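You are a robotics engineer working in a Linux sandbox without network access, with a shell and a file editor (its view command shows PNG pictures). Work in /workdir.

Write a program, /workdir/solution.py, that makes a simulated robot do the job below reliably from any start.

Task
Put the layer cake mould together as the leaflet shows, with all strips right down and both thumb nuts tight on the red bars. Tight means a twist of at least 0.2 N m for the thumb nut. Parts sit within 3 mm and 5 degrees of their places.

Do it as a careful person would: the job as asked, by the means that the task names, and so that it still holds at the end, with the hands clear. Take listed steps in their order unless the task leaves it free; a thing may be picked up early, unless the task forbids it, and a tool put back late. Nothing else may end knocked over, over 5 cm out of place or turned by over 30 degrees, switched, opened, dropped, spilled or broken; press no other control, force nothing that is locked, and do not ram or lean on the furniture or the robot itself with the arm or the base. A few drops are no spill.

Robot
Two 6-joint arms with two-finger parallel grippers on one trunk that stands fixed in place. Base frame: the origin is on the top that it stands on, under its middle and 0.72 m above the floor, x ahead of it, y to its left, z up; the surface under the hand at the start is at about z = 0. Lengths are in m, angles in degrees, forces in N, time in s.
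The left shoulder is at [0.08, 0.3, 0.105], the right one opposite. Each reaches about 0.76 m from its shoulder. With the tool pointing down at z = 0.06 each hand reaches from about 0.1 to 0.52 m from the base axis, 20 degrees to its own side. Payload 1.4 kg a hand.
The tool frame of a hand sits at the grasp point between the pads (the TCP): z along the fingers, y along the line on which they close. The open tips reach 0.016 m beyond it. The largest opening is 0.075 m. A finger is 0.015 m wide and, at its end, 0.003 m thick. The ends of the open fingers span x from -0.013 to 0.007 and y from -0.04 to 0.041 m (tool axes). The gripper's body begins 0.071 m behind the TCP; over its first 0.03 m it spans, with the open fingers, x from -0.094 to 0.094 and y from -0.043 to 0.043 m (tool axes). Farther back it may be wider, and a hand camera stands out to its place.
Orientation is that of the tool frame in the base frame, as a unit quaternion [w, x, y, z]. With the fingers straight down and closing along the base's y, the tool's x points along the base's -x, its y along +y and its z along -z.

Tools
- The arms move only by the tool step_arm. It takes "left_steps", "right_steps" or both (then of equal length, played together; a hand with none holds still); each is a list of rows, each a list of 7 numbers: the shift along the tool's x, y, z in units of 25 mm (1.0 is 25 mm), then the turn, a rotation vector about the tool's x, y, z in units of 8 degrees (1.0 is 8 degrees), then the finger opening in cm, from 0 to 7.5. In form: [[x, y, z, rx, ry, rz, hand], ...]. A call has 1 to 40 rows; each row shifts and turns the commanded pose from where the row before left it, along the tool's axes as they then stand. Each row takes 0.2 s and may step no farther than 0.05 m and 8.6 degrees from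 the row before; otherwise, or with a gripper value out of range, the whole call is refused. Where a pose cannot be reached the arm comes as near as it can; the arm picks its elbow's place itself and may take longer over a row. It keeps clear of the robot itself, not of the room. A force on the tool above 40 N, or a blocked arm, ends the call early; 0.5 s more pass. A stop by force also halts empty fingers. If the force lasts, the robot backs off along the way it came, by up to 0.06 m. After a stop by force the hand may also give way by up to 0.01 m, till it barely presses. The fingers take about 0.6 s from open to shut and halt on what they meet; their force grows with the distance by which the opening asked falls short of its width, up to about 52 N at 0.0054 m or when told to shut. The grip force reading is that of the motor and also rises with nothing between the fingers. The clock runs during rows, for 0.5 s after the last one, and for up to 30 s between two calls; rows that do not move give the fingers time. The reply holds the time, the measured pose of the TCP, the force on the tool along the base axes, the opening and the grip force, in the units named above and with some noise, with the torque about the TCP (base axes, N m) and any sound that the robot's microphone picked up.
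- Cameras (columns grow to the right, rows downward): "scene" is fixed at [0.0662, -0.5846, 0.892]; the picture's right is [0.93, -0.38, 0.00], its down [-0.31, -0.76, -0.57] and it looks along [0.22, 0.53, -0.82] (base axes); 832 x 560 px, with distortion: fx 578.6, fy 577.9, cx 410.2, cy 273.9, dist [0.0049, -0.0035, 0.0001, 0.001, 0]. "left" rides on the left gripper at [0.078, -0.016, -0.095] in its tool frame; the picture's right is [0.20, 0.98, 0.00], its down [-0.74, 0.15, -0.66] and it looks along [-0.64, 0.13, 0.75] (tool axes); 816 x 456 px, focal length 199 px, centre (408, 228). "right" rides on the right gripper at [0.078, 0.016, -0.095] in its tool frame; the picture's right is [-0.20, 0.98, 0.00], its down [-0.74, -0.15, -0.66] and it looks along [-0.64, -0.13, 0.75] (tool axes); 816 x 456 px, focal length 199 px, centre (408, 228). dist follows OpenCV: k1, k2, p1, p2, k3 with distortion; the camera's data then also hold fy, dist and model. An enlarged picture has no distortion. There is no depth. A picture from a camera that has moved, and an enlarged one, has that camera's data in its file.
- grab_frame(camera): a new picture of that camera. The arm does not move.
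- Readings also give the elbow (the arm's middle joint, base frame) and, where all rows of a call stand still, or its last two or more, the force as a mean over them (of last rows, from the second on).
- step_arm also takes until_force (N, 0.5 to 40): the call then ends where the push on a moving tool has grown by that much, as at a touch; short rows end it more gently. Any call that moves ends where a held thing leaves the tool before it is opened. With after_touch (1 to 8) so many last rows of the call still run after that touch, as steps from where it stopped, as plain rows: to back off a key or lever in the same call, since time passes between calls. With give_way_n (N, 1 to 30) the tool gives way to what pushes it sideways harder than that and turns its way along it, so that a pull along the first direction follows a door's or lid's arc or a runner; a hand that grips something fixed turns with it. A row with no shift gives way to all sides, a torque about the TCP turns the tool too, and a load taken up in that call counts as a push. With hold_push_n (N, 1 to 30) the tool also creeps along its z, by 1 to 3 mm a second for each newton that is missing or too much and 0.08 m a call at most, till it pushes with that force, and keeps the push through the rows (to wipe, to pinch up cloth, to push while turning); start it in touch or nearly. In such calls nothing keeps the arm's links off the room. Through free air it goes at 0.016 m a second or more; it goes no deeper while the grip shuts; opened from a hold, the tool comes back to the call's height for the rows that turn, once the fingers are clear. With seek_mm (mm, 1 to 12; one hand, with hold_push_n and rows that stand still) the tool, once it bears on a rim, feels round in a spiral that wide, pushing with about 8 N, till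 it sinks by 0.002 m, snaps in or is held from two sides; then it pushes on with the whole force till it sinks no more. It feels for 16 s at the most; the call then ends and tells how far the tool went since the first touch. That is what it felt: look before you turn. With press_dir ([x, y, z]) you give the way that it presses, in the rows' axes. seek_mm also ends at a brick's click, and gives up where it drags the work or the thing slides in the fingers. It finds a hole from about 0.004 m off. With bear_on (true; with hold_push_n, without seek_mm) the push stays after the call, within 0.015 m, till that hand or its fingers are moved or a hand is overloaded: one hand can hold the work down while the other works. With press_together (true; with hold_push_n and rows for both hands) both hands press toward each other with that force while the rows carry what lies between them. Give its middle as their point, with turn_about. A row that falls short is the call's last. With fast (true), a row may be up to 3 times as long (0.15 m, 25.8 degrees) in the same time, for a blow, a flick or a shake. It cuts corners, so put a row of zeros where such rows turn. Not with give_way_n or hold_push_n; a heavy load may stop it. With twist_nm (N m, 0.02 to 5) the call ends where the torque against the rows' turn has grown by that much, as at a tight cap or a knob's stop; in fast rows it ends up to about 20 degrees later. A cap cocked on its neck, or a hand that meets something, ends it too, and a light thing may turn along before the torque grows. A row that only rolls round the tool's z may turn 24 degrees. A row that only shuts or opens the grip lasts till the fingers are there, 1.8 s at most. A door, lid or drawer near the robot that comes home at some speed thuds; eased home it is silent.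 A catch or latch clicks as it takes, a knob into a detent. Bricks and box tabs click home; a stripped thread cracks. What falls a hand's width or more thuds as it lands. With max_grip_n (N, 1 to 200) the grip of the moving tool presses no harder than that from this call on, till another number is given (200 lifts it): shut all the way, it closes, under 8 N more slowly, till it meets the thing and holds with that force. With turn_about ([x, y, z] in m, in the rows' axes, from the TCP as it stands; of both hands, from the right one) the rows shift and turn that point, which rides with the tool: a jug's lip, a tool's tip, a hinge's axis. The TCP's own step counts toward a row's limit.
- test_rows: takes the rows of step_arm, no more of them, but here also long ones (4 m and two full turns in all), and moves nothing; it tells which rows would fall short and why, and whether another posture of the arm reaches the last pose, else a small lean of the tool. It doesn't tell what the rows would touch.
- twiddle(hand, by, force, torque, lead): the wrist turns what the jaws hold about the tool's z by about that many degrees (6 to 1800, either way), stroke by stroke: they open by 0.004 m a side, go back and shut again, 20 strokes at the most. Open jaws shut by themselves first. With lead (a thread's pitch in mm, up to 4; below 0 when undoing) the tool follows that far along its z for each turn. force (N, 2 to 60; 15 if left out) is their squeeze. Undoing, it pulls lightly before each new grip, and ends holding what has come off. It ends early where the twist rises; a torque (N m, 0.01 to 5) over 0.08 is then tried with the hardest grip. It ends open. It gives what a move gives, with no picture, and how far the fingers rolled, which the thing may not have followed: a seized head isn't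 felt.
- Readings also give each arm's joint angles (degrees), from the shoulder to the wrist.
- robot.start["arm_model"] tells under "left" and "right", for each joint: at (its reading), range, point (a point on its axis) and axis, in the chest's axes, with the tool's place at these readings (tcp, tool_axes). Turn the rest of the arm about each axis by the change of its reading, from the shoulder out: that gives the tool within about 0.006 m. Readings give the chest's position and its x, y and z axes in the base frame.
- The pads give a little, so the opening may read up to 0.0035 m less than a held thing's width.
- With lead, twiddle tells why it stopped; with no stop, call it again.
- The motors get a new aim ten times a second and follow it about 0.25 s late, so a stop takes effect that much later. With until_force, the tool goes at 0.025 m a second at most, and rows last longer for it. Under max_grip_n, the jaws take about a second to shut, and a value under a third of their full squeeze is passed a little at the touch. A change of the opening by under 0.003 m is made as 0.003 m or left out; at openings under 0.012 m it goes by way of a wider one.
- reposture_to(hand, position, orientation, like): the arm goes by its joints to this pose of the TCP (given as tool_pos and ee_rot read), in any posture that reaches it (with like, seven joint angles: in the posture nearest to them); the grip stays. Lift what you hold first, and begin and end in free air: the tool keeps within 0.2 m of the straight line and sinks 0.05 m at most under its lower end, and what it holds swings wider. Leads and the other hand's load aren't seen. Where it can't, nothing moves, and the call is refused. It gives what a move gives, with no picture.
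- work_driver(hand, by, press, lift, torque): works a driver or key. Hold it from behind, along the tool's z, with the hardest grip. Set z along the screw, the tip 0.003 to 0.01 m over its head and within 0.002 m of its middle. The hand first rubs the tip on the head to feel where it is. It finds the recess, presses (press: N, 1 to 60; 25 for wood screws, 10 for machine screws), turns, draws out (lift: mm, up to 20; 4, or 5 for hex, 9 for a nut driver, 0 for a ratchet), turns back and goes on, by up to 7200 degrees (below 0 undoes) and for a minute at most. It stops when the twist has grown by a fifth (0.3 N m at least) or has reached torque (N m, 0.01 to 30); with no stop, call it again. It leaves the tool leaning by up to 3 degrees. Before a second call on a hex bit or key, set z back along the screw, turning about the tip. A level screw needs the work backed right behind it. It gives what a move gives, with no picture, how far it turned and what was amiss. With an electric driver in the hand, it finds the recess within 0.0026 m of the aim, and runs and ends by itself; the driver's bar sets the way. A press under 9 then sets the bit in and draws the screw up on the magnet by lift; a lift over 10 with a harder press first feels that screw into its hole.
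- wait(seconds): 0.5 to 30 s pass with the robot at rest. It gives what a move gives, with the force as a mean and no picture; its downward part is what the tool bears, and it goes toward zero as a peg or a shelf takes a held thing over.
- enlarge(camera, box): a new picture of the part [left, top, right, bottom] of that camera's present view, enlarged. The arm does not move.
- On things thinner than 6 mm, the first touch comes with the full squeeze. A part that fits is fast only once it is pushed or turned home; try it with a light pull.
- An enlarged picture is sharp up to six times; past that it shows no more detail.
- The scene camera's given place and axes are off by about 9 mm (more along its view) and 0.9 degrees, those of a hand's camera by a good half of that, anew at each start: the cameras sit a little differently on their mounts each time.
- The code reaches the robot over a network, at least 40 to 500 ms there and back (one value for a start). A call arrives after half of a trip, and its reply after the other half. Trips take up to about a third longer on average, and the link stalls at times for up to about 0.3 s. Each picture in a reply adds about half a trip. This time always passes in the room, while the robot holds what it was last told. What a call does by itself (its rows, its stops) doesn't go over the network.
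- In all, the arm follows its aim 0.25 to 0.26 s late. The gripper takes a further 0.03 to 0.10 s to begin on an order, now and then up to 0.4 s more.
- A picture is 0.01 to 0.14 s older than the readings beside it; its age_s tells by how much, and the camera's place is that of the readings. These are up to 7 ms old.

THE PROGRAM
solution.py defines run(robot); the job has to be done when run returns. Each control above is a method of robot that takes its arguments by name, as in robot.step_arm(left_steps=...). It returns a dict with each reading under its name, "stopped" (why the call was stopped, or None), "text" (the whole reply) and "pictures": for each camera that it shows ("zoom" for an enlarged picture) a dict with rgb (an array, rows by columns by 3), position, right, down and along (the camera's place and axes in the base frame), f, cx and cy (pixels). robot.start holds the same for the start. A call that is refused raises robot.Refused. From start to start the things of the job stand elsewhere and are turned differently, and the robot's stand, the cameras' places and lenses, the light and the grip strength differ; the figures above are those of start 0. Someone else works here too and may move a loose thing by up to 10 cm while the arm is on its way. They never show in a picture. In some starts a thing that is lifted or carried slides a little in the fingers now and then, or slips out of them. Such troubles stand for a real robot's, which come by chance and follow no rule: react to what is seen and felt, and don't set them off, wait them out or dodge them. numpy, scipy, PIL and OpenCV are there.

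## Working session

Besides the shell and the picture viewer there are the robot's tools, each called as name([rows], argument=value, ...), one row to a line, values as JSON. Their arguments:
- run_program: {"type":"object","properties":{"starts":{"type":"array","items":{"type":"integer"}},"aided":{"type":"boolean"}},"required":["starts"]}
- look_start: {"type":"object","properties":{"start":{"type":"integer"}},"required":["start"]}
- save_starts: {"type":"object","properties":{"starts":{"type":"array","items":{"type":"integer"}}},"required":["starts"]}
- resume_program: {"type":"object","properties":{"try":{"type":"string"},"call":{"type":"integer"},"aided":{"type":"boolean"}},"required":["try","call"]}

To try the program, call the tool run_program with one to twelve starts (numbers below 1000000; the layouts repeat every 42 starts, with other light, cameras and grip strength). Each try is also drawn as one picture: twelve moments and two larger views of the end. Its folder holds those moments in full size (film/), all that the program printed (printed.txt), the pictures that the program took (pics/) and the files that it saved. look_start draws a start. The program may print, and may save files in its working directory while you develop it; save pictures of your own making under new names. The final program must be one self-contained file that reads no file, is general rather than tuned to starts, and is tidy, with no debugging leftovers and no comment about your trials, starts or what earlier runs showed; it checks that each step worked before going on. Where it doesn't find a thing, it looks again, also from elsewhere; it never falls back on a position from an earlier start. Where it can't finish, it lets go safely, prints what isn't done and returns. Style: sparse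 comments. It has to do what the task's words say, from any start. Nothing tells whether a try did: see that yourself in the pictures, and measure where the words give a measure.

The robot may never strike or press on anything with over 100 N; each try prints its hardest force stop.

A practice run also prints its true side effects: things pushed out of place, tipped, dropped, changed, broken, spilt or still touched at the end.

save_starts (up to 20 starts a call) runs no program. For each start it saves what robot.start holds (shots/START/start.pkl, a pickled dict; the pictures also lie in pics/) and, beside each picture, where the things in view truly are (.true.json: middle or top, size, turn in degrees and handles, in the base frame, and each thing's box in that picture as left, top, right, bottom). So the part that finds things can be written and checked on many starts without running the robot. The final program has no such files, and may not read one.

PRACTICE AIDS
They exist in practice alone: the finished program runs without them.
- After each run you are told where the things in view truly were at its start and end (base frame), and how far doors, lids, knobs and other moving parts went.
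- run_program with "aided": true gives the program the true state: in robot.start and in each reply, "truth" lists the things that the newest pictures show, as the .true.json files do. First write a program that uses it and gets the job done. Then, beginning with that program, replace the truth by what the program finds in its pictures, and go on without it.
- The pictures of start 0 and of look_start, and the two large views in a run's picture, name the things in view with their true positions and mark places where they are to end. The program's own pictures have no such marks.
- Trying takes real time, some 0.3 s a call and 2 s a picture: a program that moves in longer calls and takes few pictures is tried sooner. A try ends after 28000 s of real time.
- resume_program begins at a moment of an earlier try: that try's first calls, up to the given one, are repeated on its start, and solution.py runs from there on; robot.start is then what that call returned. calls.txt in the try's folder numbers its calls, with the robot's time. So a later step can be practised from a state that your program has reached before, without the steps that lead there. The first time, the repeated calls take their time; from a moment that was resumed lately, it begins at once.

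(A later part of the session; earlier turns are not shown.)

```bash
cd /workdir/dev; cat parts/f_bench.py parts/g_plan.py
```

```text
# Seeing

ON_TABLE = spread(15, 15, 0.2, 0.1, 0.1, 12)
IN_SLOT = spread(0.7, 0.3, 0.15, 1, 0.1, 0.15)


class Bench:
    """The robot and the things, as far as they are known."""

    def __init__(self, robot):
        self.robot, self.belief, self.rng = robot, Belief(), np.random.default_rng(0)
        self.hands = [Hand(robot, self.belief, side) for side in ("left", "right")]
        picture = robot.start["pictures"]["scene"]
        self.scene = Camera(self.belief, "scene", picture, camera_pose(picture), spread(8, 8, 12, 0.7, 0.7, 0.7))
        self.loose = [Body(self.belief, shape)
                      for shape in (PLATE, LONG_RACK, CROSS_RACK, BAR, BAR, NUT, NUT, LEAFLET)]
        self.plate, long_rack, cross_rack = self.loose[:3]
        self.bars, self.nuts, self.leaflet = self.loose[3:5], self.loose[5:7], self.loose[7]
        self.leaflet_likeness = 1.2
        self.longs, self.crosses = (
            [Body(self.belief, shape, upright(0, y, SLOT_FLOOR), IN_SLOT, rack) for y in slots]
            for shape, slots, rack in ((LONG, LONG_SLOTS, long_rack), (CROSS, CROSS_SLOTS, cross_rack)))
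        self.slots = {parts[0].shape: [Place(part.parent, part.value) for part in parts]
                      for parts in (self.longs, self.crosses)}
        self.places = {shape: [Place(self.plate, value) for value in values] for shape, values in (
            (LONG, upright(0, GROOVES, GROOVE_FLOOR)), (CROSS, upright(NOTCHES, 0, DECK, np.pi / 2)),
            (BAR, upright(STUDS, 0, 47, np.pi / 2)), (NUT, upright(STUDS, 0, 63)))}
        self.active = self.watcher = self.overview = None

    def other(self, hand):
        return self.hands[hand is self.hands[0]]

    def bodies(self):
        return [body for body in self.loose + self.longs + self.crosses if body.known()]

    def view(self, camera, box=None, picture=None):
        if picture is None and box is None:
            picture = self.robot.grab_frame(camera=camera.name)["pictures"][camera.name]
        elif picture is None:
            picture = self.robot.enlarge(camera=camera.name, box=box)["pictures"]["zoom"]
        view = View(camera, picture)
        ball = np.vstack([circle(1, 0, 8), circle(0.7, 0.7, 6), circle(0.7, -0.7, 6)])
        for hand in self.hands:
            if camera is hand.camera:
                view.hide(mapped(hand.tool.world(), grid((-80, 5), (-62, 62), (-72, -100))))
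            else:
                for centre, radius in zip(*hand.spheres(hand.arm.q)):
                    view.hide(centre + 0.9 * radius * ball)
        return view

    def hide_fingers(self, view):
        for hand in self.hands:
            for points in hand.finger_points(hand.gap):
                view.hide(mapped(hand.tool.world(), points))
        return view

    def blur(self, view, body):
        """By how many pixels the body may lie off its believed place in the view."""
        trials = self.rng.multivariate_normal(np.zeros(6), body.doubt_from(view.camera), 60, method="eigh")
        local = mapped(body.seen_from(view.camera) @ twist(trials), body.shape.boxes.mean(1))
        pixels = np.clip(view.pixels(local), -view.size, 2 * view.size)
        return norm(pixels.std(0), axis=1).max()

    def align(self, view, body):
        cov = 2 * body.doubt_from(view.camera)
        errors = view.best_match(body.shape, body.world(), cov, self.rng)
        self.belief.measure(body.jacobian_from(view.camera), errors, spread(2, 2, 2, 1, 1, 1))

    def parts_on(self, body):
        return [part for part in self.bodies() if part.parent is body]

    def confirm(self, view, body):
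        """Fits the body with what sits on it. Gives the fit if the view bears it out."""
        saved, parts = self.belief.save(), self.parts_on(body)
        if body.parent is None and self.blur(view, body) > 5:
            self.align(view, body)
        fit = fit_edges([view], [body, *parts], self.bodies(), np.clip(1.5 * self.blur(view, body), 2.5, 4))
        if fit.support(body, parts) > 0.5 + max(0, fit.surprise - 40) / 500:
            return fit
        self.belief.restore(saved)
        return None

    def track(self, views, part, usual, rare):
        """Fits a part that has shifted by the usual sigmas or, from several guesses, by the rare."""
        part.loosen(usual)
        saved = self.belief.save()
        fit = fit_edges(views, [part], self.bodies(), 3)
        best = fit.support(part) + 0.04, self.belief.save()
        if best[0] < 0.68 or fit.surprise > 8:
            self.belief.restore(saved)
            part.loosen(rare)
            saved = self.belief.save()
            for guess in self.rng.normal(size=(25, 6)) * rare * np.linspace(0, 1.5, 25)[:, None] ** 0.5:
                self.belief.restore(saved)
                part.nudge(guess)
                support = fit_edges(views, [part], self.bodies(), 4).support(part)
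                if support > best[0]:
                    best = support, self.belief.save()
        self.belief.restore(best[1] if best[0] > 0.5 else saved)
        return best[0] > 0.5

    def search(self, view, body):
        """Looks for a body all over the view."""
        twins = [other.world()[:3, 3] for other in self.bodies() if other.shape is body.shape and other is not body]
        saved = self.belief.save()
        for likeness, place in view.candidates(body.shape, self.rng):
            if likeness > 1.2 and all(norm(place[:2, 3] - twin[:2]) > 22 for twin in twins):
                if place[:3, 0] @ body.last[:3, 0] < 0:
                    place = place @ upright(yaw=np.pi)
                body.reset(place, ON_TABLE)
                # Where it lies depends on where the camera really is.
                errors = body.doubt_from(view.camera).diagonal()[:2]
                body.loosen(np.r_[np.sqrt(errors), 0, 0, 0, 0])
                self.belief.measure(body.jacobian_from(view.camera)[:2], np.zeros(2), (10, 10))
                if self.confirm(view, body) and view.likeness(body.shape, body.world()) > 1:
                    return True
                self.belief.restore(saved)
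        return False

    def find_leaflet(self, view):
        """The leaflet is only kept clear of, so the view in which it fits best is enough."""
        for likeness, place in view.candidates(LEAFLET, self.rng):
            facing = place[:2, 0] @ place[:2, 3]
            if facing > 350 and likeness > self.leaflet_likeness:
                self.leaflet.value, self.leaflet_likeness = place, likeness

    def shown(self, view, body):
        """The share of the body that the view should show."""
        local = mapped(body.seen_from(view.camera), body.shape.patches[0][0])
        return (view.lookup(view.hidden, view.pixels(local), 1) == 0).mean()

    def scan(self, view):
        """Checks the things that are known and looks for the others."""
        things = [body for body in self.loose if body.parent is None and body is not self.leaflet]
        for body in things:
            if body.known() and self.shown(view, body) > 0.5 and not self.confirm(view, body):
                if view.likeness(body.shape, body.world()) < 0:
                    body.forget()
        for body in things:
            if not body.known():
                self.search(view, body)
        self.find_leaflet(view)

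    def fit_fingers(self, hand):
        """Finds how the camera sits on the hand from where it sees the open fingers."""
        view, saved, results = self.view(hand.camera), self.belief.save(), []
        for shift in ((0, 0, 0), (0, 7, 0), (0, -7, 0), (5, 0, 5), (-5, 0, -5)):
            hand.camera.value = pose(shift) @ hand.camera.value
            outlines = fit_edges([view], hand.fingers, [], 8).outlines
            results.append((sum(outline.weights.mean() for outline in outlines) / 2, self.belief.save()))
            self.belief.restore(saved)
        support, saved = max(results, key=lambda result: result[0])
        if support > 0.55:
            self.belief.restore(saved)
            fit_edges([self.view(hand.camera, [306, 150, 510, 264])], hand.fingers, [], 3)
            hand.camera.loosen(spread(0.2, 0.2, 0.2, 0.05, 0.05, 0.05))
        return support > 0.55


# Planning

EASE = np.array([0, 0, 12, 5, 0, 0]) * DEG   # further margin to the limits in free air
PINCH = np.array([-0.5, 0, 13])              # where the pads meet, in the tool frame
LOOKOUTS = grid(range(-60, 91, 15), (-25, -5, 15, 30), range(52, 113, 15), (78, 55), 90, range(-120, 121, 30)) * DEG
LOOKOUTS = LOOKOUTS[abs(LOOKOUTS[:, 1:4].sum(1) - 155 * DEG) < 26 * DEG]


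def grip_pose(z, offset, lean):
    """The tool's pose in a part's frame that pinches it at height z."""
    downward = np.diag([1.0, -1, -1]) @ rotation(np.multiply.outer(lean, (0, DEG, 0)))
    return upright(-offset, 0, z) @ pose(axes=downward) @ pose(-PINCH)


def raised(poses, heights):
    return upright(z=np.reshape(heights, (-1,) + (1,) * (poses.ndim - 2))) @ poses


class Kind:
    """How one kind of part is gripped, how far it is lifted out and from where it is lowered."""

    def __init__(self, width, opening, z, offsets, rise, hover, play, turns=2):
        self.width, self.opening, self.z = width, opening, z
        self.rise, self.hover, self.play = rise, hover, play
        offset, lean = grid(offsets, range(-35, 36, 5)).T
        self.grips, self.costs = grip_pose(z, offset, lean), (lean / 20) ** 2 + (offset / 40) ** 2 + 0.2 * (offset < 0)
        self.turns = upright(yaw=np.arange(turns) * 2 * np.pi / turns)


KINDS = {LONG: Kind(5, 20, 31, (16, -16, 28, -28), 15, 10, IN_SLOT),
         CROSS: Kind(5, 20, 29, (0, 45, -45), 15, 44, IN_SLOT),
         BAR: Kind(22, 38, 7, (10, 0, -10), 10, 27, spread(0.4, 0.4, 0.15, 0.3, 0.1, 1.5)),
         NUT: Kind(30, 44, 7, (0,), 10, 17, spread(0.2, 0.2, 0.5, 0.3, 0.3, 90), 24)}


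class Place(NamedTuple):
    """Where a part can rest: on a base, or with none on the table."""
    base: Body
    value: np.ndarray

    def world(self):
        return self.base.world() @ self.value if self.base else self.value


class Move(NamedTuple):
    cost: float
    hand: Hand = None
    grip: np.ndarray = None
    place: Place = None


def cheapest(moves):
    return min(moves, key=lambda move: move.cost, default=Move(np.inf))


class Planner(Bench):
    def load_points(self, hand, opening):
        """Points on the fingers and on what they hold, in the tool frame."""
        points = [*hand.finger_points(opening)]
        points += [finger.shape.points[::2] + (0, side * opening / 2, 0)
                   for finger, side in zip(hand.fingers, (-1, 1))]
        if hand.held:
            points.append(mapped(hand.held.value, hand.held.shape.points[::4]))
        return np.vstack(points)

    def room(self, hand, q, opening, ignore=(), floor=0.0, beside=None):
        """How far the arm keeps off everything else, with the other arm as it is or at beside."""
        centres, radii = hand.spheres(q)
        points = mapped(hand.poses(q), self.load_points(hand, opening))
        centres = np.concatenate([centres[..., 3:, :], points], -2)
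        radii = np.r_[radii[3:], np.zeros(points.shape[-2])]
        room = np.minimum(centres[..., 2] - floor, norm(centres[..., :2], axis=-1) - 40)
        if not self.leaflet.known():
            room = np.minimum(room, 520 - centres[..., 0])
        other = self.other(hand)
        for centre, radius in zip(*(array[::2] for array in other.spheres(other.arm.q if beside is None else beside))):
            room = np.minimum(room, norm(centres - centre, axis=-1) - radius - 15)
        for body in self.bodies():
            if body not in ignore and body is not hand.held:
                local, boxes = mapped(inv(body.world()), centres), body.shape.boxes
                if body.shape not in (PLATE, LEAFLET):
                    boxes = [(boxes[:, 0].min(0), boxes[:, 1].max(0))]
                for low, high in boxes:
                    room = np.minimum(room, norm(local - np.clip(local, low, high), axis=-1))
        return (room - radii).min(-1)

    def strain(self, hand, q):
        """A cost that grows as joints near their limits."""
        margins = np.minimum(q - hand.arm.low, hand.arm.high - q) / (np.array([20, 20, 35, 10, 20, 20]) * DEG)
        return (np.maximum(0, 1 - margins) ** 2).sum(-1)

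    def rate(self, hand, goals, rise, opening, ignore):
        """The cost of working at these tool poses with a straight way up of rise."""
        q, miss = hand.angles(raised(goals, (0, rise, rise + 30)))
        costs = np.full(goals.shape[:-2], np.inf)
        fine = (miss[:2] < 0.3).all(0)
        if fine.any():
            q = q[:, fine]
            room = self.room(hand, q[0], opening, ignore, beside=PARKED)
            wide = self.room(hand, q[0], opening, set(self.bodies()) - {self.leaflet}, -99, beside=PARKED)
            tight = np.where((room < 1.5) | (wide < 8), np.inf, 1 / np.maximum(room, 1) + 15 / np.maximum(wide, 1))
            costs[fine] = self.strain(hand, q[:2]).max(0) + miss[2, fine] / 20 + tight
        return costs

    def transfer(self, part, source, place):
        """The easiest move of a part to a place, from the pose source or, with None, as it is held."""
        kind, moves = KINDS[part.shape], []
        ignore = [part, self.plate] if part.shape in (BAR, NUT) else [part]
        for hand in self.hands:
            if source is not None:
                grips = kind.grips
                picking = kind.costs + self.rate(hand, source @ kind.turns[:, None] @ grips,
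                                                 kind.rise, kind.opening, ignore)
            elif hand.held is part:
                grips, picking = inv(part.value)[None], np.zeros((1, 1))
            else:
                continue
            held, hand.held = hand.held, None
            placing = self.rate(hand, place.world() @ kind.turns[:, None] @ grips,
                                kind.hover if place.base else kind.rise, kind.opening, ignore)
            hand.held = held
            costs = picking.min(0) + placing.min(0)
            best = costs.argmin()
            before, after = kind.turns[[picking[:, best].argmin(), placing[:, best].argmin()]]
            moves.append(Move(costs[best], hand, before @ grips[best],
                              Place(place.base, place.value @ after @ inv(before))))
        return cheapest(moves)

    def stands(self, part):
        """Free places where a part can be set down to be gripped anew."""
        places = self.places[part.shape] * (part.shape is not NUT) + self.slots.get(part.shape, [])
        places = [place for place in places
                  if place.base.known() and self.occupant(part.shape, place) in (None, part)]
        return places if part.shape in self.slots else places + self.clearings(part)

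    def clearings(self, part):
        """Places on the bare table with room for the part and the fingers."""
        x, y, yaw = grid(range(160, 460, 30), range(-420, 421, 30), (0, 45, 90, 135)[:1 + 3 * (part.shape is BAR)]).T
        spots, view = upright(x, y, 0, yaw * DEG), self.overview
        ground = grid(*np.linspace(-1, 1, 15) * (part.shape.boxes.max((0, 1))[:2, None] + 25), 0)
        labels = view.lookup(view.label, view.pixels(mapped(inv(view.camera.world()) @ spots, ground)), OTHER)
        free = (labels == TABLE).mean(1) > 0.97
        for body in set(self.bodies()) - {part}:
            local = mapped(inv(body.world()) @ spots, ground)[..., :2]
            low, high = body.shape.boxes.min((0, 1))[:2], body.shape.boxes.max((0, 1))[:2]
            free &= ~((local > low - 5) & (local < high + 5)).all(2).any(1)
        chosen = []
        for spot in sorted(spots[free], key=lambda spot: norm(spot[:2, 3] - (280, 0))):
            if all(norm(spot[:2, 3] - other[:2, 3]) > 80 or spot[0, 0] != other[0, 0] for other in chosen):
                chosen.append(spot)
        return [Place(None, spot) for spot in chosen[:16]]

    def occupant(self, shape, place):
        return next((part for part in self.parts_on(place.base) if part.shape is shape
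                     and norm(part.value[:2, 3] - place.value[:2, 3]) < 12), None)

    def plan(self, part, place):
        """The next move that gets a part to its place, by way of a stand where need be."""
        source = None if any(hand.held is part for hand in self.hands) else part.world()
        moves = [self.transfer(part, source, place)]
        if source is None and mapped(inv(part.value), PINCH[None])[0, 2] > part.shape.height - 6:
            moves[0] = moves[0]._replace(cost=moves[0].cost + 8)   # held by its very edge
        if moves[0].cost > 7:
            for stand in self.stands(part):
                move = self.transfer(part, source, stand)
                if move.cost < np.inf:
                    moves.append(move._replace(cost=move.cost + 3 + self.transfer(part, stand.world(), place).cost))
        if cheapest(moves).cost == np.inf:
            raise Trouble(f"no hand can bring the {part.shape.name} to its place")
        return cheapest(moves)

    def stroke(self, nut, place):
        """The hand and its grips on a nut, turning clockwise, that make the longest stroke."""
        best = (0, None, None)
        for hand in self.hands:
            for lean in range(-30, 31, 5):
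                grips = upright(yaw=np.arange(720, 0, -10) * DEG) @ grip_pose(KINDS[NUT].z, 0, lean)
                q, miss = hand.angles(raised(place.world() @ grips, (0, 8)), slack=-EASE / 3)
                fine = (miss < 0.3).all(0)
                fine[fine] = self.room(hand, q[0, fine], KINDS[NUT].opening, self.nuts + self.bars + [self.plate],
                                       beside=PARKED) > 8
                length = 0
                for last, good in enumerate(fine):
                    length = (length + 1) * good
                    worth = length - abs(lean) / 5 + 2 * (hand is self.active)
                    if length > 3 and worth > best[0]:
                        best = worth, hand, grips[last + 1 - length:last + 1]
        if not best[0]:
            raise Trouble("no hand can turn the thumb nut")
        return best[1:]

    def column(self, hand, q, height):
        """Joint angles that take the tool straight up to this height, leaning it off the limits."""
        start = hand.poses(q)
        rise = max(0.0, height - start[2, 3])
        heights = np.linspace(0, rise, 2 + int(rise / 10))
        return hand.angles(raised(start, heights), q, lever=60.0,
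                           slack=-np.outer(np.minimum(heights / 40, 1), EASE))[0]

    def route(self, hand, goal):
        """The postures that lead straight up from here, and those across to above the goal."""
        floor = STUD_TOP + 18 + 2 * np.sqrt(hand.tool.doubt_from(None)[2, 2])
        for least, height in grid((10, 4), range(110, 260, 15)):
            up, end = self.column(hand, hand.arm.q, height), self.column(hand, goal, height)[-1]
            for retreat in (0, 12, 24, 36):
                middle = (up[-1] + end) / 2 + np.array([0, -1, 1, 0, 0, 0]) * retreat * DEG
                across = np.vstack([np.linspace(up[-1], middle, 12), np.linspace(middle, end, 12)])
                if self.room(hand, across, hand.opening, floor=floor - least).min() > least:
                    return up, [middle, end][not retreat:]
        raise Trouble(f"the {hand.side} arm has no free way")

    def sight(self, hand, points, beside):
        """For each lookout, the share of the points that the camera sees, and where the camera is."""
        cameras = hand.poses(LOOKOUTS) @ hand.camera.value
        local = mapped(inv(cameras), points)
        u, v = np.moveaxis(local[..., :2] / np.maximum(local[..., 2:], 1), -1, 0)
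        seen = (abs(u) < 1.8) & (abs(v) < 1) & ((v < -0.25) | (abs(u) > v + 0.8))
        eyes = cameras[:, None, :3, 3]
        rays = points - eyes
        for centre, radius in zip(*self.other(hand).spheres(beside)):
            shares = np.clip(((centre - eyes) * rays).sum(-1) / (rays * rays).sum(-1), 0, 1)
            seen &= norm(eyes + shares[..., None] * rays - centre, axis=-1) > radius
        return seen.mean(1), eyes[:, 0]

    def lookout(self, hand, worth, beside):
        """The lookout of the greatest worth that has room and can be got to."""
        q = LOOKOUTS[np.argsort(-worth)[:400]]
        for posture in (beside, self.other(hand).arm.q):
            q = q[self.room(hand, q, hand.opening, floor=STUD_TOP, beside=posture) > 40]
        for posture in q[:6]:
            with suppress(Trouble):
                self.route(hand, posture)
                return posture
        raise Trouble(f"the {hand.side} arm has no room to look from")
```

```bash
cd /workdir/dev; cat parts/h_job.py; cat harness.py
```

```text
# The job

SLIDE = spread(0.7, 0.05, 0.7, 0.15, 0.7, 0.05)   # of a part in the fingers
CREEP = spread(0.4, 0.4, 0, 0, 0, 0.15)           # of a thing on the table
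SLIP = spread(5, 0.1, 5, 0.3, 9, 0.1)             # the same, when it slides in earnest
SETTLING = spread(1, 1, 1, 1.5, 0.7, 0.5)         # of a part that is let go
PITCH, TWIST = 1.25, 0.38                         # the studs' thread; N m to tighten to


def rest(part, place):
    """How far above its place a part comes to rest: a nut slides only to the start of the thread."""
    return 7 if part.shape is NUT and place.base else 0


class Job(Planner):
    def look(self, camera, box=None):
        return self.hide_fingers(self.view(camera, box))

    def travel(self, hand, goal):
        """Takes the hand over everything to above the goal posture."""
        up, across = self.route(hand, goal)
        if abs(up[-1] - up[0]).max() > DEG:
            hand.follow(up, 25 if up[0, 2] > 55 * DEG else 8)
        for q in across:
            hand.swing(q)
        hand.follow(across[-1:])

    def descend(self, hand, goal):
        """Comes down from above to the goal pose."""
        q, miss = hand.angles(goal, hand.arm.q, slack=2 * DEG)
        if miss > 2:
            raise Trouble(f"the {hand.side} arm can't reach")
        if norm(hand.miss(self.column(hand, q, hand.tool.world()[2, 3])[-1])[:3]) > 20:
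            self.travel(hand, q)
        hand.follow(self.column(hand, q, hand.tool.world()[2, 3])[::-1], 10)

    def park(self, hand):
        if abs(hand.arm.q - PARKED).max() > 5 * DEG:
            self.travel(hand, PARKED)

    def use(self, hand):
        self.active, self.watcher = hand, None
        self.park(self.other(hand))

    def tour(self, hand, points, count):
        """Views of these points from as many different postures."""
        self.use(hand)
        used = []
        for _ in range(count):
            seen, eyes = self.sight(hand, points, PARKED)
            worth = seen - norm(eyes - points.mean(0), axis=1) / 1500
            for posture in used:
                worth -= 0.4 * np.exp(-(norm(LOOKOUTS - posture, axis=1) / (50 * DEG)) ** 2)
            used.append(self.lookout(hand, worth, PARKED))
            self.travel(hand, used[-1])
            if not hand.calibrated and hand.gap > 70:
                hand.calibrated = self.fit_fingers(hand)
            yield self.look(hand.camera)

    def watch(self, hand, goal, base):
        """Sends the other hand to look on from the side, for one camera tells depth badly."""
        other, tool = self.other(hand), hand.poses(goal)
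        part = mapped(tool @ hand.held.value, hand.held.shape.points[::10])
        seen, eyes = self.sight(other, part, goal)
        ground = self.sight(other, mapped(base.world(), base.shape.patches[0][0][::3]), goal)[0]
        rays = part.mean(0) - eyes
        distances = norm(rays, axis=1)
        worth = seen * (1 + 0.7 * abs(rays @ tool[:3, 1]) / distances) + ground - distances / 700
        with suppress(Trouble):
            self.travel(other, self.lookout(other, worth, goal))
            self.watcher = other if self.confirm(self.look(other.camera), base) else None

    def look_down(self):
        for hand in self.hands:
            self.park(hand)
        self.overview = self.look(self.scene)
        self.scan(self.overview)

    def survey(self):
        self.look_down()
        for hand in self.hands:
            hand.calibrated = self.fit_fingers(hand)
            place = self.plate.world() if self.plate.known() else self.plate.last
            for view in self.tour(hand, mapped(place, PLATE.patches[0][0]), 4):
                self.scan(view)

    def find(self, body):
        """Looks for a thing from above, then with the hands where it was, then all over the table."""
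        if not body.known():
            self.look_down()
        areas = [body.last[:3, 3] + circle(100, 0, 12), *(circle(150, 0, 12) + (400, y, 0) for y in (300, -300, 0))]
        for points in areas:
            for hand in sorted(self.hands, key=lambda hand: norm(hand.arm.stand[:3, 3] - points.mean(0))):
                if not body.known():
                    for view in self.tour(hand, points, 2):
                        self.scan(view)
        if not body.known():
            raise Trouble(f"the {body.shape.name} is not to be found")

    def check(self, hand, base):
        """Looks at the base, which must be where it is thought to be, and at what is held."""
        views, fit, part = [self.look(hand.camera)], None, hand.held
        if part and not hand.holds(KINDS[part.shape].width):
            raise Trouble(f"the {part.shape.name} has slipped out")
        if base:
            base.loosen(CREEP)
            fit = self.confirm(views[0], base)
            if not fit:
                base.loosen(ON_TABLE * (0.5, 0.5, 0, 0, 0, 0.5))
                hand.arm.loosen(np.full(12, 0.3 * DEG))
                fit = self.confirm(views[0], base)
            if not fit:
                base.forget()
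                self.search(views[0], base)
                raise Trouble(f"the {base.shape.name} is not where it was")
        if self.watcher:
            points = np.vstack([mapped(body.world(), body.shape.points) for body in (base, part) if body])
            view = self.look(self.watcher.camera, self.watcher.camera.box_around(points))
            views += [view] if self.confirm(view, base) else []
        if part and not self.track(views, part, SLIDE, SLIP):
            raise Trouble(f"the {part.shape.name} can't be made out in the fingers")
        return fit, views

    def pick(self, hand, part, grip):
        kind, base = KINDS[part.shape], part.parent or part
        depth = part.shape.height - kind.z + 8
        self.use(hand)
        self.travel(hand, hand.angles(raised(part.world() @ grip, depth)[0])[0])
        hand.opening = kind.opening
        self.check(hand, base)
        self.descend(hand, raised(part.world() @ grip, depth)[0])
        fit, _ = self.check(hand, base)
        if fit.support(part) < 0.4:
            raise Trouble(f"the {part.shape.name} is not where it was")
        hand.settle(raised(part.world() @ grip, depth)[0], 3)
        path = hand.straight(part.world() @ grip)
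        if hand.follow(path, 5, free=False) or norm(hand.miss(path[-1])[:3]) > 6:
            raise Trouble(f"the fingers don't get down to the {part.shape.name}")
        hand.grip(0)
        if not hand.holds(kind.width):
            hand.grip(kind.opening)
            raise Trouble(f"the fingers missed the {part.shape.name}")
        part.attach(hand.tool)
        hand.held = part
        part.loosen(spread(0.5, 1, 0.5, 2, 0.5, 1.5))
        rows = [1, 3, 5]
        self.belief.measure((adjoint(part.value) @ part.jacobian_from(hand.tool))[rows],
                            -untwist(part.value @ grip)[rows], (0.2, 0.7 * DEG, 0.3 * DEG))
        hand.follow(hand.straight(raised(hand.tool.world(), kind.rise)[0]), 6)

    def aim(self, hand, place, height):
        """The tool's pose that holds its part so high over the place."""
        return raised(place.world(), height)[0] @ inv(hand.held.value)

    def offset(self, part, place):
        """How the part lies against the place, in the place's axes, whichever way round it is."""
        offsets = untwist(inv(place.world()) @ part.world() @ KINDS[part.shape].turns)
        return offsets[abs(offsets[:, 5]).argmin()]

    def seated(self, part, place):
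        """A groove is too shallow to tell by height alone, so a long strip must lie true in it."""
        x, y, z, roll, pitch, yaw = self.offset(part, place)
        if part.shape is LONG and place.base is self.plate and (abs(x) > 2 or abs(y) + 100 * abs(yaw) > 1.5):
            return False
        return np.hypot(x, y) < 6 and z < rest(part, place) + 3 and np.hypot(roll, pitch) < 5 * DEG

    def line_up(self, hand, place, hover):
        for _ in range(2):
            hand.settle(self.aim(hand, place, hover), 1)
            self.check(hand, place.base)
            if norm(self.offset(hand.held, place)[:2]) < 1.5:
                break

    def lower(self, hand, place):
        """Lowers the part by stages until it sinks no more or is pushed aside, and pushes it home."""
        height, floor = self.offset(hand.held, place)[2], rest(hand.held, place)
        for _ in range(8):
            down = height < floor + 3
            goal = height - 8 if down else max(height - 14, floor - 2)
            hand.follow(hand.straight(self.aim(hand, place, goal)), 2.5, free=False)
            before, (x, y, height) = height, self.offset(hand.held, place)[:3]
            self.note("lowered", hand, hand.held, place)
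            if height > before - (3 if down else 1.5) or np.hypot(x, y) > 3:
                break

    def put(self, hand, place):
        part, grip = hand.held, hand.held.value
        kind = KINDS[part.shape]
        hover = kind.hover if place.base else kind.rise
        self.use(hand)
        goal = hand.angles(self.aim(hand, place, hover))[0]
        self.travel(hand, goal)
        if place.base:
            self.watch(hand, goal, place.base)
        self.check(hand, place.base)
        shift = np.zeros(2)
        for attempt in range(6):
            slide = untwist(inv(grip) @ part.value)
            if norm(slide[:3]) > 4 or norm(slide[3:]) > 5 * DEG:
                raise Trouble(f"the {part.shape.name} has slid in the fingers")
            trial = Place(place.base, place.value @ upright(*shift))
            if attempt == 0:
                self.descend(hand, self.aim(hand, place, hover))
            if place.base:
                self.line_up(hand, trial, hover)
            self.lower(hand, trial)
            self.check(hand, place.base)
            self.note("seen", hand, part, place)
            if not place.base or self.seated(part, place):
                return self.release(hand, place)
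            miss = self.offset(part, place)[:2]
            shift = np.clip(shift - 0.5 * miss + 0.8 * (attempt > 0) * circle(1, 0, 3)[attempt % 3, :2], -1.8, 1.8)
            hand.follow(hand.straight(self.aim(hand, place, hover + 1)), 6)
        raise Trouble(f"the {part.shape.name} does not go in")

    def release(self, hand, place):
        part = hand.held
        kind = KINDS[part.shape]
        hand.relax()
        hand.grip(kind.opening)
        part.attach(place.base)
        hand.held = None
        part.loosen(SETTLING)
        resting = self.offset(part, place) - (0, 0, rest(part, place), 0, 0, 0)
        axes = (inv(part.world()) @ place.world())[:3, :3]
        self.belief.measure(np.kron(np.eye(2), axes.T) @ part.jacobian_from(place.base), -resting,
                            kind.play if place.base else ON_TABLE)
        hand.follow(hand.straight(raised(hand.tool.world(), part.shape.height - kind.z + 8)[0]), 6)
        if not place.base:
            self.check(hand, part)
        elif not self.track(self.check(hand, place.base)[1], part, 0 * SETTLING, 3 * SETTLING):
            raise Trouble(f"the {part.shape.name} did not stay")
        self.note("released", hand, part, place)

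    def note(self, *arguments):
        pass

    def install(self, part, place):
        """Moves a part until it sits in its place."""
        for _ in range(7):
            try:
                for body in (self.plate, part.parent if isinstance(part.parent, Body) else part):
                    self.find(body)
                move = self.plan(part, place)
                if not move.hand.held:
                    self.pick(move.hand, part, move.grip)
                self.put(move.hand, move.place)
                if self.seated(part, place):
                    return
            except Trouble as trouble:
                print("Once more, as", trouble)
                self.recover()
        raise Trouble(f"a {part.shape.name} is not in its place")

    def recover(self):
        for hand in self.hands:
            if hand.held and not hand.holds(KINDS[hand.held.shape].width):
                hand.held.forget()
                hand.held = None
                raise Trouble("dropped")

    def screw(self, nut, place):
        """Turns a nut down stroke by stroke until the twist twice stops the hand."""
        hand, grips = self.stroke(nut, place)
        feed = np.linspace(0, PITCH * (len(grips) - 1) / 36, len(grips))

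        def path():
            height = np.clip(self.offset(nut, place)[2], 0, 8)
            return hand.angles(upright(z=np.maximum(height - feed, 0)) @ place.world() @ grips)[0]

        self.use(hand)
        hand.opening = KINDS[NUT].opening
        self.travel(hand, path()[len(grips) // 2])
        self.check(hand, self.plate)
        self.descend(hand, raised(hand.poses(path()[len(grips) // 2]), 4)[0])
        stops = 0
        for _ in range(int(10 / feed[-1]) + 4):
            back = path()
            hand.follow(back[norm(back - hand.arm.q, axis=1).argmin()::-1], turn=15)
            nut.loosen(spread(0.1, 0.1, 1, 0.2, 0.2, 0))
            self.check(hand, self.plate)
            self.note("stroke", hand, nut, place)
            forth = path()
            hand.settle(hand.poses(forth[0]), 2.5)
            hand.grip(0)
            gripped = hand.holds(KINDS[NUT].width)
            stopped = gripped and hand.follow(forth, turn=3 if stops else 7.5, free=False, twist_nm=TWIST)
            if stopped:
                hand.relax()
            hand.grip(KINDS[NUT].opening)
            stops = stops + 1 if stopped and "torque" in stopped else 0
            if stops > 1 and self.offset(nut, place)[2] < 1.5:
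                hand.follow(hand.straight(raised(hand.tool.world(), 12)[0]), 6)
                return
        raise Trouble("a thumb nut does not get tight")

    def assemble(self):
        self.survey()
        for parts in (self.longs, self.crosses, self.bars, self.nuts):
            self.stage(parts)
        self.look_down()

    def stage(self, parts):
        parts, places = list(parts), list(self.places[parts[0].shape])
        while parts:
            for body in (self.plate, *(part.parent or part for part in parts)):
                self.find(body)
            costs = np.array([[self.transfer(part, part.world(), place).cost for place in places] for part in parts])
            rows, columns = linear_sum_assignment(np.minimum(costs, 20))
            hardest = costs[rows, columns].argmax()
            part, place = parts.pop(rows[hardest]), places.pop(columns[hardest])
            self.install(part, place)
            if part.shape is NUT:
                self.screw(part, place)


"""development wrapper: logs, overlays, snapshots"""
import sys,time,pickle,os,traceback,glob,builtins
sys.path.insert(0,'/workdir/dev')
import numpy as np,cv2,core
from core import *
np.set_printoptions(precision=2,suppress=True,linewidth=200)
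NAMES={'base plate':'mould base plate','long strip':'long mould strip','cross strip':'cross mould strip'}
U=np.repeat([1,DEG],3)
class Tap:
    def __init__(s,robot):
        s.r=robot;s.start=robot.start;s.Refused=robot.Refused;s.n=0;s.truth=robot.start.get('truth');s.clock=0;s.pics=0;s.last=None;s.seen={}
        s.watch(s.truth)
    def watch(s,truth):
        for t in truth or ():
            if 'mould strip' in t['name']: continue
            c=np.array(t['centre'])*1e3;old=s.seen.setdefault(t['name'],[])
            if not any(norm(c-o)<3 for o in old):
                if c[2]<15 or t['name'] not in('thumb nut','clamp bar'):
                    if len(old)>=(2 if t['name'] in('thumb nut','clamp bar') else 1): log('TRUTH moved',t['name'],c,t['yaw'],t['tilt'],'was',old[-1] if len(old)==1 else old)
                    old.append(c)
    def __getattr__(s,name):
        f=getattr(s.r,name)
        def call(**k):
            try: r=f(**k)
            except s.Refused as e: log('REFUSED',name,e);raise
            s.n+=1;s.clock=r.get('clock',s.clock);s.last=r
            if r.get('pictures'): s.pics+=1
            if r.get('truth') and r.get('pictures'): s.truth=r['truth'];s.watch(s.truth)
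            extra=[l for l in r['text'].split('\n') if l.strip() and not l.startswith(('clock','left_','right_','chest','left joints allow','right joints allow','stopped'))]
            if name not in('grab_frame','enlarge') and (extra or r['stopped']): log('TEXT',name,r['stopped'],extra)
            return r
        return call
tap=None;out=None;job=None
def log(*a): print(f'[{tap.n:4d} {tap.clock:6.1f}]',*a,file=out,flush=True)
def overlay(view,outlines,tag):
    im=cv2.resize(view.image.astype(np.uint8)[:,:,::-1],None,fx=1.5,fy=1.5,interpolation=cv2.INTER_CUBIC)
    for o in outlines:
        if not o.body.known() or o.view is not view: continue
        uv=view.pixels(mapped(o.body.seen_from(view.camera),o.points))
        for p,k in zip(uv,o.weights): cv2.circle(im,tuple(np.clip(np.rint(((p+.5)*1.5-.5)*4),-1e5,1e5).astype(int).tolist()),3,(0,255,255) if k>.4 else (255,0,255),-1,cv2.LINE_AA,2)
    cs,_=cv2.findContours(view.hidden,cv2.RETR_LIST,cv2.CHAIN_APPROX_SIMPLE);cv2.drawContours(im,[(c*1.5).astype(np.int32) for c in cs],-1,(255,128,0),1)
    cv2.imwrite(f'o{tap.n:04d}_{tag}.jpg',im,[1,80])
def truth_of(body):
    if not tap.truth: return None
    c=mapped(body.world(),np.array([[0,0,body.shape.boxes[:,1,2].max()/2]]))[0]
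    ts=[t for t in tap.truth if t['name']==NAMES.get(body.shape.name,body.shape.name)]
    return min(ts,key=lambda t:norm(np.array(t['centre'])*1e3-c)) if ts else None
def patch():
    fe=core.fit_edges
    def fit_edges(view,bodies,solids,blur):
        r=fe(view,bodies,solids,blur);fit_edges.last=(view,r,blur);fit_edges.n+=1;return r
    fit_edges.n=0
    core.fit_edges=fit_edges
    cf=Bench.confirm
    def confirm(self,view,body,*a,**k):
        W=body.value;b=self.blur(view,body);ok=cf(self,view,body,*a,**k);_,r,blur=fit_edges.last
        log('  confirm' if ok else '  CONFIRM-NOT',view.camera.name,body.shape.name,'blur %.1f'%b,'sup %.2f chi %.0f'%(r.support(body,self.parts_on(body)),r.surprise),'moved',untwist(inv(W)@body.value)/U,' '.join('%s%.2f/%d'%(o.body.shape.name[0],r.support(o.body),len(o.points)) for o in r.outlines))
        if not ok or not isinstance(body.parent,Frame): overlay(view,r.outlines,body.shape.name.replace(' ','')[:9])
        return ok
    Bench.confirm=confirm
    def wrap(cls,name,after=None,before=None):
        f=getattr(cls,name)
        def g(self,*a,**k):
            if before: before(self,*a,**k)
            r=f(self,*a,**k)
            if after: after(self,r,*a,**k)
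            return r
        setattr(cls,name,g)
    wrap(Bench,'fit_fingers',lambda j,ok,h:log('fingers',h.side,ok,untwist(h.camera.value@inv(h.camera.nominal))/U))
    tr=Bench.track
    def track(self,views,part,*a):
        W=part.value;n0=fit_edges.n;ok=tr(self,views,part,*a);wide=fit_edges.n-n0>1
        sv=self.belief.save();r=fe(views,[part],self.bodies(),0.8)
        log(('  TRACK-WIDE' if wide else '  track')+('' if ok else ' NOT'),part.shape.name,'moved',untwist(inv(W)@part.value)/U,' '.join('%.2f/%d'%(Fit([o],0).support(part),len(o.points)) for o in r.outlines))
        for i,v in enumerate(views): overlay(v,r.outlines,'track%d'%i)
        self.belief.restore(sv);return ok
    Bench.track=track
    wrap(Hand,'swing',lambda h,r,q:log('  swing',h.side,q/DEG,'miss',(q-h.arm.q)/DEG,'sag',h.sag/DEG))
    wrap(Hand,'follow',lambda h,r,p,*a,**k:log('  follow',h.side,'miss',(p[-1]-h.arm.q)/DEG,untwist(inv(h.poses(p[-1]))@h.tool.world())/U,'F',h.force,'gap %.1f'%h.gap))
    wrap(Hand,'settle',lambda h,r,g,*a,**k:log('  settle',h.side,h.miss(h.straight(g)[-1])/U))
    wrap(Hand,'grip',lambda h,r,o,*a,**k:log('  grip',h.side,o,'gap %.1f'%h.gap,tap.last.get(h.side+'_grip_force')))
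    wrap(Job,'plan',lambda j,r,p,*a,**k:log('plan',p.shape.name,'%.2f'%r.cost,r.hand.side,'lean %.0f'%(np.arcsin(np.hypot(*r.grip[:2,2]))/DEG),r.grip[:3,3],'to',r.place.base and r.place.base.shape.name,r.place.value[:3,3]))
    wrap(Job,'stroke',lambda j,r,*a:log('plan stroke',r[0].side,len(r[1]),'lean %.0f'%(np.arcsin(np.hypot(*r[1][0,:2,2]))/DEG)))
    wrap(Job,'survey',lambda j,r:report(j))
    for n in('install','screw','recover'): wrap(Job,n,None,lambda j,*a,n=n:snapshot(j,n,a))
    vw=Bench.view
    def view(self,camera,box=None,picture=None):
        r=vw(self,camera,box,picture)
        for h in self.hands:
            if h.camera is camera and picture is None:
                p=next(iter(tap.last['pictures'].values()))
                e=untwist(inv(h.arm.as_read(h.arm.q)[0])@camera_pose(p)@inv(camera.nominal))/U
                if box is None and norm(e[3:])>.5: log('LATE',e)
        return r
    Bench.view=view
    def note(self,tag,hand,part,place):
        t=truth_of(part) if tag!='lowered' else None
        log(tag,part.shape.name,'off',self.offset(part,place)/U,'F',hand.force,'gap %.1f'%hand.gap,*(('truth',t['centre'],t['yaw'],t['tilt'],t['foot_top_z']) if t else ()))
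    Job.note=note
    wrap(Job,'watch',lambda j,r,*a:j.watcher or log('NO WATCHER'))
    def pr(*a): log('PRINT',*a)
    core.print=pr
class SP(pickle.Pickler):
    def persistent_id(s,o):
        if isinstance(o,Tap): return 'tap'
        if isinstance(o,Shape) and o.name!='finger': return o.name
class SU(pickle.Unpickler):
    def persistent_load(s,n):
        return tap if n=='tap' else next(v for v in vars(core).values() if isinstance(v,Shape) and v.name==n)
def snapshot(job,tag='',args=()):
    job.snap=args
    with open(f'state{tap.n:04d}.pkl','wb') as f: SP(f).dump(job)
    log('SNAPSHOT',tag)
def load(path): return SU(open(path,'rb')).load()
def report(job):
    for b in job.loose:
        if b.known():
            W=b.world();t=truth_of(b);log('at',b.shape.name,W[:3,3],'yaw %.1f'%(np.arctan2(W[1,0],W[0,0])/DEG),'truth',t and (t['centre'],t['yaw']))
        else: log('UNKNOWN',b.shape.name)
    for h in job.hands: log(h.side,'offsets',h.arm.value/DEG,'base',untwist(inv(h.arm.stand)@h.arm.parent.value)/U,'mount',untwist(h.camera.value@inv(h.camera.nominal))/U)
def start(robot,body,n=0):
    global tap,out
    out=open('log.txt','w');tap=type('T',(),dict(n=0,clock=0));tap=Tap(robot);tap.n=n;patch();t0=time.time()
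    try: body(tap)
    except Exception: log('EXCEPTION',traceback.format_exc());print(traceback.format_exc().split('\n')[-2][:100])
    print('calls',tap.n,'pics',tap.pics,'clock',tap.clock,'real %.0f cpu %.0f'%(time.time()-t0,time.process_time()))
```

```bash
cd /workdir/tmp; cat p2.py; (timeout 560 python p2.py 'range(0,21)' > p2a.txt 2>&1 &) ; timeout 560 python p2.py 'range(21,42)' > p2b.txt 2>&1; sleep 5; cat p2a.txt p2b.txt | cut -c1-220
```

```text
from d1 import *
import sys
def world(i,rng=None):
    r=R();r.start=pickle.load(open(f'/workdir/shots/{i}/start.pkl','rb'));B=Planner(r);tr=truth(i)
    for sh in (PLATE,LONG_RACK,CROSS_RACK,BAR,NUT,LEAFLET):
        for b,t in zip([b for b in B.loose if b.shape is sh],[t for t in tr if t['name']==NAMES[sh]]):
            b.value=upright(t['centre'][0]*1e3,t['centre'][1]*1e3,0,t['yaw']*DEG)
            if sh is LEAFLET: b.value=upright(t['centre'][0]*1e3,t['centre'][1]*1e3,0,((t['yaw']+180)%180-90)*DEG)@upright(-96.5)
    if not B.leaflet.known(): B.leaflet.value=upright(600,B.plate.value[1,3])
    B.overview=B.view(B.scene,picture=r.start['pictures']['scene'])
    for h in B.hands:
        h.arm.q=PARKED.copy()
        if rng: h.arm.value=np.r_[rng.normal(size=6)*[2,1.2,1.5,3,.5,3],np.zeros(6)]*DEG
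    return B
def lean(G): return np.arcsin(np.hypot(*G[:2,2]))/DEG
if __name__=='__main__':
  for i in eval(sys.argv[1]):
    B=world(i);s=f'{i:2d} ';t0=time.time()
    for parts in (B.longs,B.crosses,B.bars,B.nuts):
        parts=[p for p in parts if p.known()];places=list(B.places[parts[0].shape]) if parts else [];s+='||'
        while parts:
            costs=np.array([[B.transfer(p,p.world(),pl).cost for pl in places] for p in parts])
            rows,cols=linear_sum_assignment(np.minimum(costs,20));h=costs[rows,cols].argmax()
            part,place=parts.pop(rows[h]),places.pop(cols[h])
            for k in range(3):
                try: m=B.plan(part,place)
                except Trouble: s+=' ***';part.parent,part.value=place;break
                s+=' %.1f%s%.0f'%(m.cost,m.hand.side[0],lean(m.grip));part.parent,part.value=m.place
                if m.place.base is place.base and norm(m.place.value[:3,3]-place.value[:3,3])<1: break
                s+='>'
            if part.shape is NUT:
                try: h,G=B.stroke(part,place);s+='(%s %d %.0f)'%(h.side[0],len(G),lean(G[0]))
                except Trouble: s+='(***)'
    print(s,'%.0f'%(time.time()-t0),flush=True)
 0 || 1.0l10 0.7l5 0.6l0 0.5l0|| 0.6r5 0.6r5 0.6r5|| 0.9r5 0.6r0|| 1.7r10(r 25 0) 0.9l0(l 24 0) 17
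 1 || 1.9r20 1.5r15 1.5l15 1.0l5|| 0.6r5 0.6r5 0.6r5|| 0.8r5 0.6r0|| 3.7l30(r 26 5) 1.5r10(r 24 0) 20
 2 || 0.5l0 0.5l0 0.5l0 0.5l0|| 1.0r15 0.7r10 0.7r5|| 2.5r20 0.8r5|| 1.1l10(l 23 0) 0.6l0(l 24 0) 18
 3 || 0.5l0 0.5l0 0.5l0 0.5l0|| 1.0r15 0.7r5 0.7r5|| 1.5r15 0.8r0|| 0.9l0(l 24 0) 0.8l0(l 24 0) 23
 4 || 0.8l5 0.5l0 0.5l0 0.5l0|| 0.6r5 0.6r5 0.6r5|| 0.8r5 0.8r0|| 1.9l15(r 24 0) 0.8l5(r 25 0) 25
 5 || 0.6l0 0.6l0 0.5l0 0.5l0|| 1.1l10 0.9l10 0.9r10|| 3.9r25 1.4r15|| 1.0l0(l 20 10) 0.6l0(l 24 0) 20
 6 || 2.1r20 1.5l15 1.0l10 0.8l5|| 0.6r5 0.6r5 0.6r5|| 0.7r0 0.6r0|| 2.5l15(r 24 0) 1.1r5(r 24 0) 22
 7 || 1.1r5 0.8r5 0.8r5 0.8r5|| 0.6r5 0.6r5 0.6r5|| 0.8r5 0.6r0|| 2.5r20(r 23 5) 1.4r5(r 25 0) 22
 8 || 0.7l5 0.6l5 0.6l0 0.5l0|| 0.7r5 0.6r5 0.6r5|| 1.0r0 0.6r0|| 2.2l15(l 25 0) 0.9r5(r 24 0) 18
 9 || 3.7l25 1.4l10 1.1l10 0.6l5|| 1.4r15 0.6r5 0.6r5|| 1.6r15 0.6r0|| 3.6l30(r 24 0) 1.6l15(l 16 10) 19
10 || 0.5l0 0.5l0 0.5l0 0.5l0|| 1.6l15 0.9l5 0.8l5|| 2.0r20 1.5l15|| 1.0l0(l 24 0) 0.6l0(l 25 0) 20
11 || 0.5l0 0.5l0 0.5l0 0.5l0|| 1.0l5 0.9l10 0.8l5|| 2.8l25 1.4r15|| 0.6l0(l 25 0) 0.6l0(l 24 0) 18
12 || 1.0l10 0.8l5 0.7l5 0.6l5|| 4.2r30 2.3r25 1.4r15|| 6.0r35 1.3r15|| 2.9l20(l 14 30) 0.6l0(l 24 0) 22
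13 || 1.7r15 1.2l10 0.8l5 0.5l5|| 0.6r5 0.6r5 0.6r5|| 0.9r0 0.6r0|| 1.6r10(r 24 0) 1.0l5(r 25 0) 19
14 || 2.7r25 2.2l20 1.5l15 1.0l10|| 1.5r15 0.7r10 0.6r5|| 2.6r20 0.6r0|| 2.2r20(r 14 20) 1.5l10(r 25 5) 21
15 || 0.8l5 0.6l5 0.5l0 0.5l0|| 3.5l30 1.2r15 0.6r5|| 4.2r30 0.6r0|| 1.2l10(l 18 10) 0.9l5(l 24 0) 18
16 || 0.5l0 0.5l0 0.5l0 0.5l0|| 1.1l10 0.8l10 0.7l5|| 4.0l30 3.4r25|| 0.7l0(l 24 0) 0.6l0(l 26 5) 16
17 || 0.6l5 0.5l0 0.5l0 0.5l0|| 1.4r15 0.7r10 0.6r5|| 2.4r20 0.6r0|| 1.8l15(r 24 0) 0.5l0(l 24 0) 15
18 || 1.6r15 0.7l5 0.6l0 0.5l0|| 0.6r5 0.6r5 0.6r5|| 0.8r0 0.6r0|| 1.8r15(r 27 5) 1.0l10(r 24 0) 17
19 || 2.5r20 2.3l20 1.4l10 0.9l5|| 0.8r10 0.6r5 0.6r5|| 1.3r10 0.6r0|| 4.0l30(r 24 0) 1.7l15(r 16 15) 16
20 || 1.5l15 0.9l5 0.6l5 0.5l0|| 1.6r20 0.8r10 0.6r5|| 2.7r25 0.6r0|| 2.7l20(l 15 30) 0.8l5(l 24 0) 19
21 || 2.6l20 1.5l15 1.1l10 0.9l5|| 1.3r15 0.7r10 0.6r5|| 2.5r20 0.6r0|| 4.0l30(r 15 25) 0.9l5(r 24 0) 24
22 || 0.9l5 0.9l5 0.8l5 0.8l5|| 0.6r5 0.6r5 0.6r5|| 1.2r5 0.7r0|| 1.5l5(l 24 0) 0.6r0(r 26 5) 19
23 || 0.5l0 0.5l0 0.5l0 0.5l0|| 1.5l15 1.0l10 0.9l10|| 2.9r25 2.5l25|| 0.8l5(l 24 0) 0.5l0(l 25 0) 21
24 || 1.2l10 1.1l5 0.9l5 0.9l5|| 0.7r5 0.6r5 0.6r5|| 1.0r5 0.6r0|| 1.2l5(r 24 0) 1.0r5(r 26 0) 19
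25 || 1.7l10 1.0l5 0.6l5 0.5l0|| 2.7r25 2.7l25 1.2r15|| 4.8l35 0.9r5|| 2.2l20(l 14 25) 0.6l5(l 24 0) 22
26 || 0.5l0 0.5l0 0.5l0 0.5l0|| 1.2l5 0.7l5 0.6l5|| 3.6l30 0.6l0|| 0.8l0(l 25 5) 0.6l0(l 24 0) 24
27 || 0.5l5 0.5l0 0.5l0 0.5l0|| 1.3l15 1.3l15 1.1r15|| 3.2l25 1.2r10|| 1.7l10(l 24 5) 0.8l0(l 24 0) 20
28 || 1.1l10 0.9l5 0.8l5 0.8l5|| 0.6r5 0.6r5 0.6r5|| 0.9r0 0.7r5|| 2.8r25(r 24 0) 0.6l0(l 24 0) 21
29 || 3.0r25 2.5l20 1.4l10 0.8l5|| 0.7r10 0.6r5 0.6r5|| 1.3r10 0.6r0|| 3.2r25(r 23 5) 2.1r15(r 24 0) 20
30 || 0.6l0 0.6l0 0.5l0 0.5l0|| 0.8r5 0.6r5 0.6r5|| 1.6r0 0.8r5|| 1.0l5(l 18 15) 0.6l0(l 24 0) 17
31 || 0.6l5 0.5l0 0.5l0 0.5l0|| 1.7r20 1.1r15 0.8r10|| 2.6r25 0.8r5|| 2.3l20(l 17 10) 0.6l0(l 24 0) 28
32 || 1.0l10 0.8l5 0.7l5 0.6l5|| 1.7r20 1.1l15 1.0l10|| 2.8r25 1.7r15|| 2.7l25(r 16 30) 0.5l0(l 24 0) 19
33 || 1.9r15 1.3r10 0.8l5 0.5l0|| 0.6r5 0.6r5 0.6r5|| 0.8r5 0.6r0|| 2.3r20(r 23 5) 1.7l15(r 25 0) 17
34 || 0.6l5 0.5l0 0.5l0 0.5l0|| 1.2r15 0.8r10 0.6r5|| 2.0r20 0.7r5|| 1.8l10(l 24 5) 0.6l0(l 24 0) 18
35 || 2.1l20 0.9l5 0.6l5 0.5l0|| 0.7r5 0.6r5 0.6r5|| 1.1r10 0.6r0|| 2.7l20(r 24 5) 1.0l10(r 25 0) 19
36 || 0.8l5 0.7l5 0.6l5 0.6l5|| 2.4l0 1.0l10 0.7l5|| 3.6r30 1.8l10|| 3.5l30(l 15 25) 3.2l30(l 24 0) 20
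37 || 0.5l0 0.5l0 0.5l0 0.5l0|| 0.7r10 0.7r5 0.6r5|| 1.2r10 0.9r0|| 1.4l5(l 24 0) 0.7l0(l 20 5) 14
38 || 0.8l5 0.5l0 0.5l0 0.5l0|| 2.4l25 1.8r20 0.8r10|| 3.9l30 0.7r5|| 1.0l10(l 23 5) 0.7l5(l 24 0) 18
39 || 0.8l5 0.5l0 0.5l0 0.5l0|| 2.7l25 1.5r15 0.8r10|| 3.4l30 0.7r5|| 1.6l10(l 21 5) 0.6l0(l 24 0) 16
40 || 1.3r10 1.2l10 1.0r10 0.9r5|| 0.6r5 0.6r5 0.6r5|| 0.8r0 0.6r0|| 1.4r10(r 24 0) 0.8r5(r 25 0) 18
41 || 0.5l0 0.5l0 0.5l0 0.5l0|| 0.8r10 0.7r10 0.6r5|| 2.3r20 0.8r5|| 1.4l5(l 24 0) 0.7l0(l 25 0) 15
```

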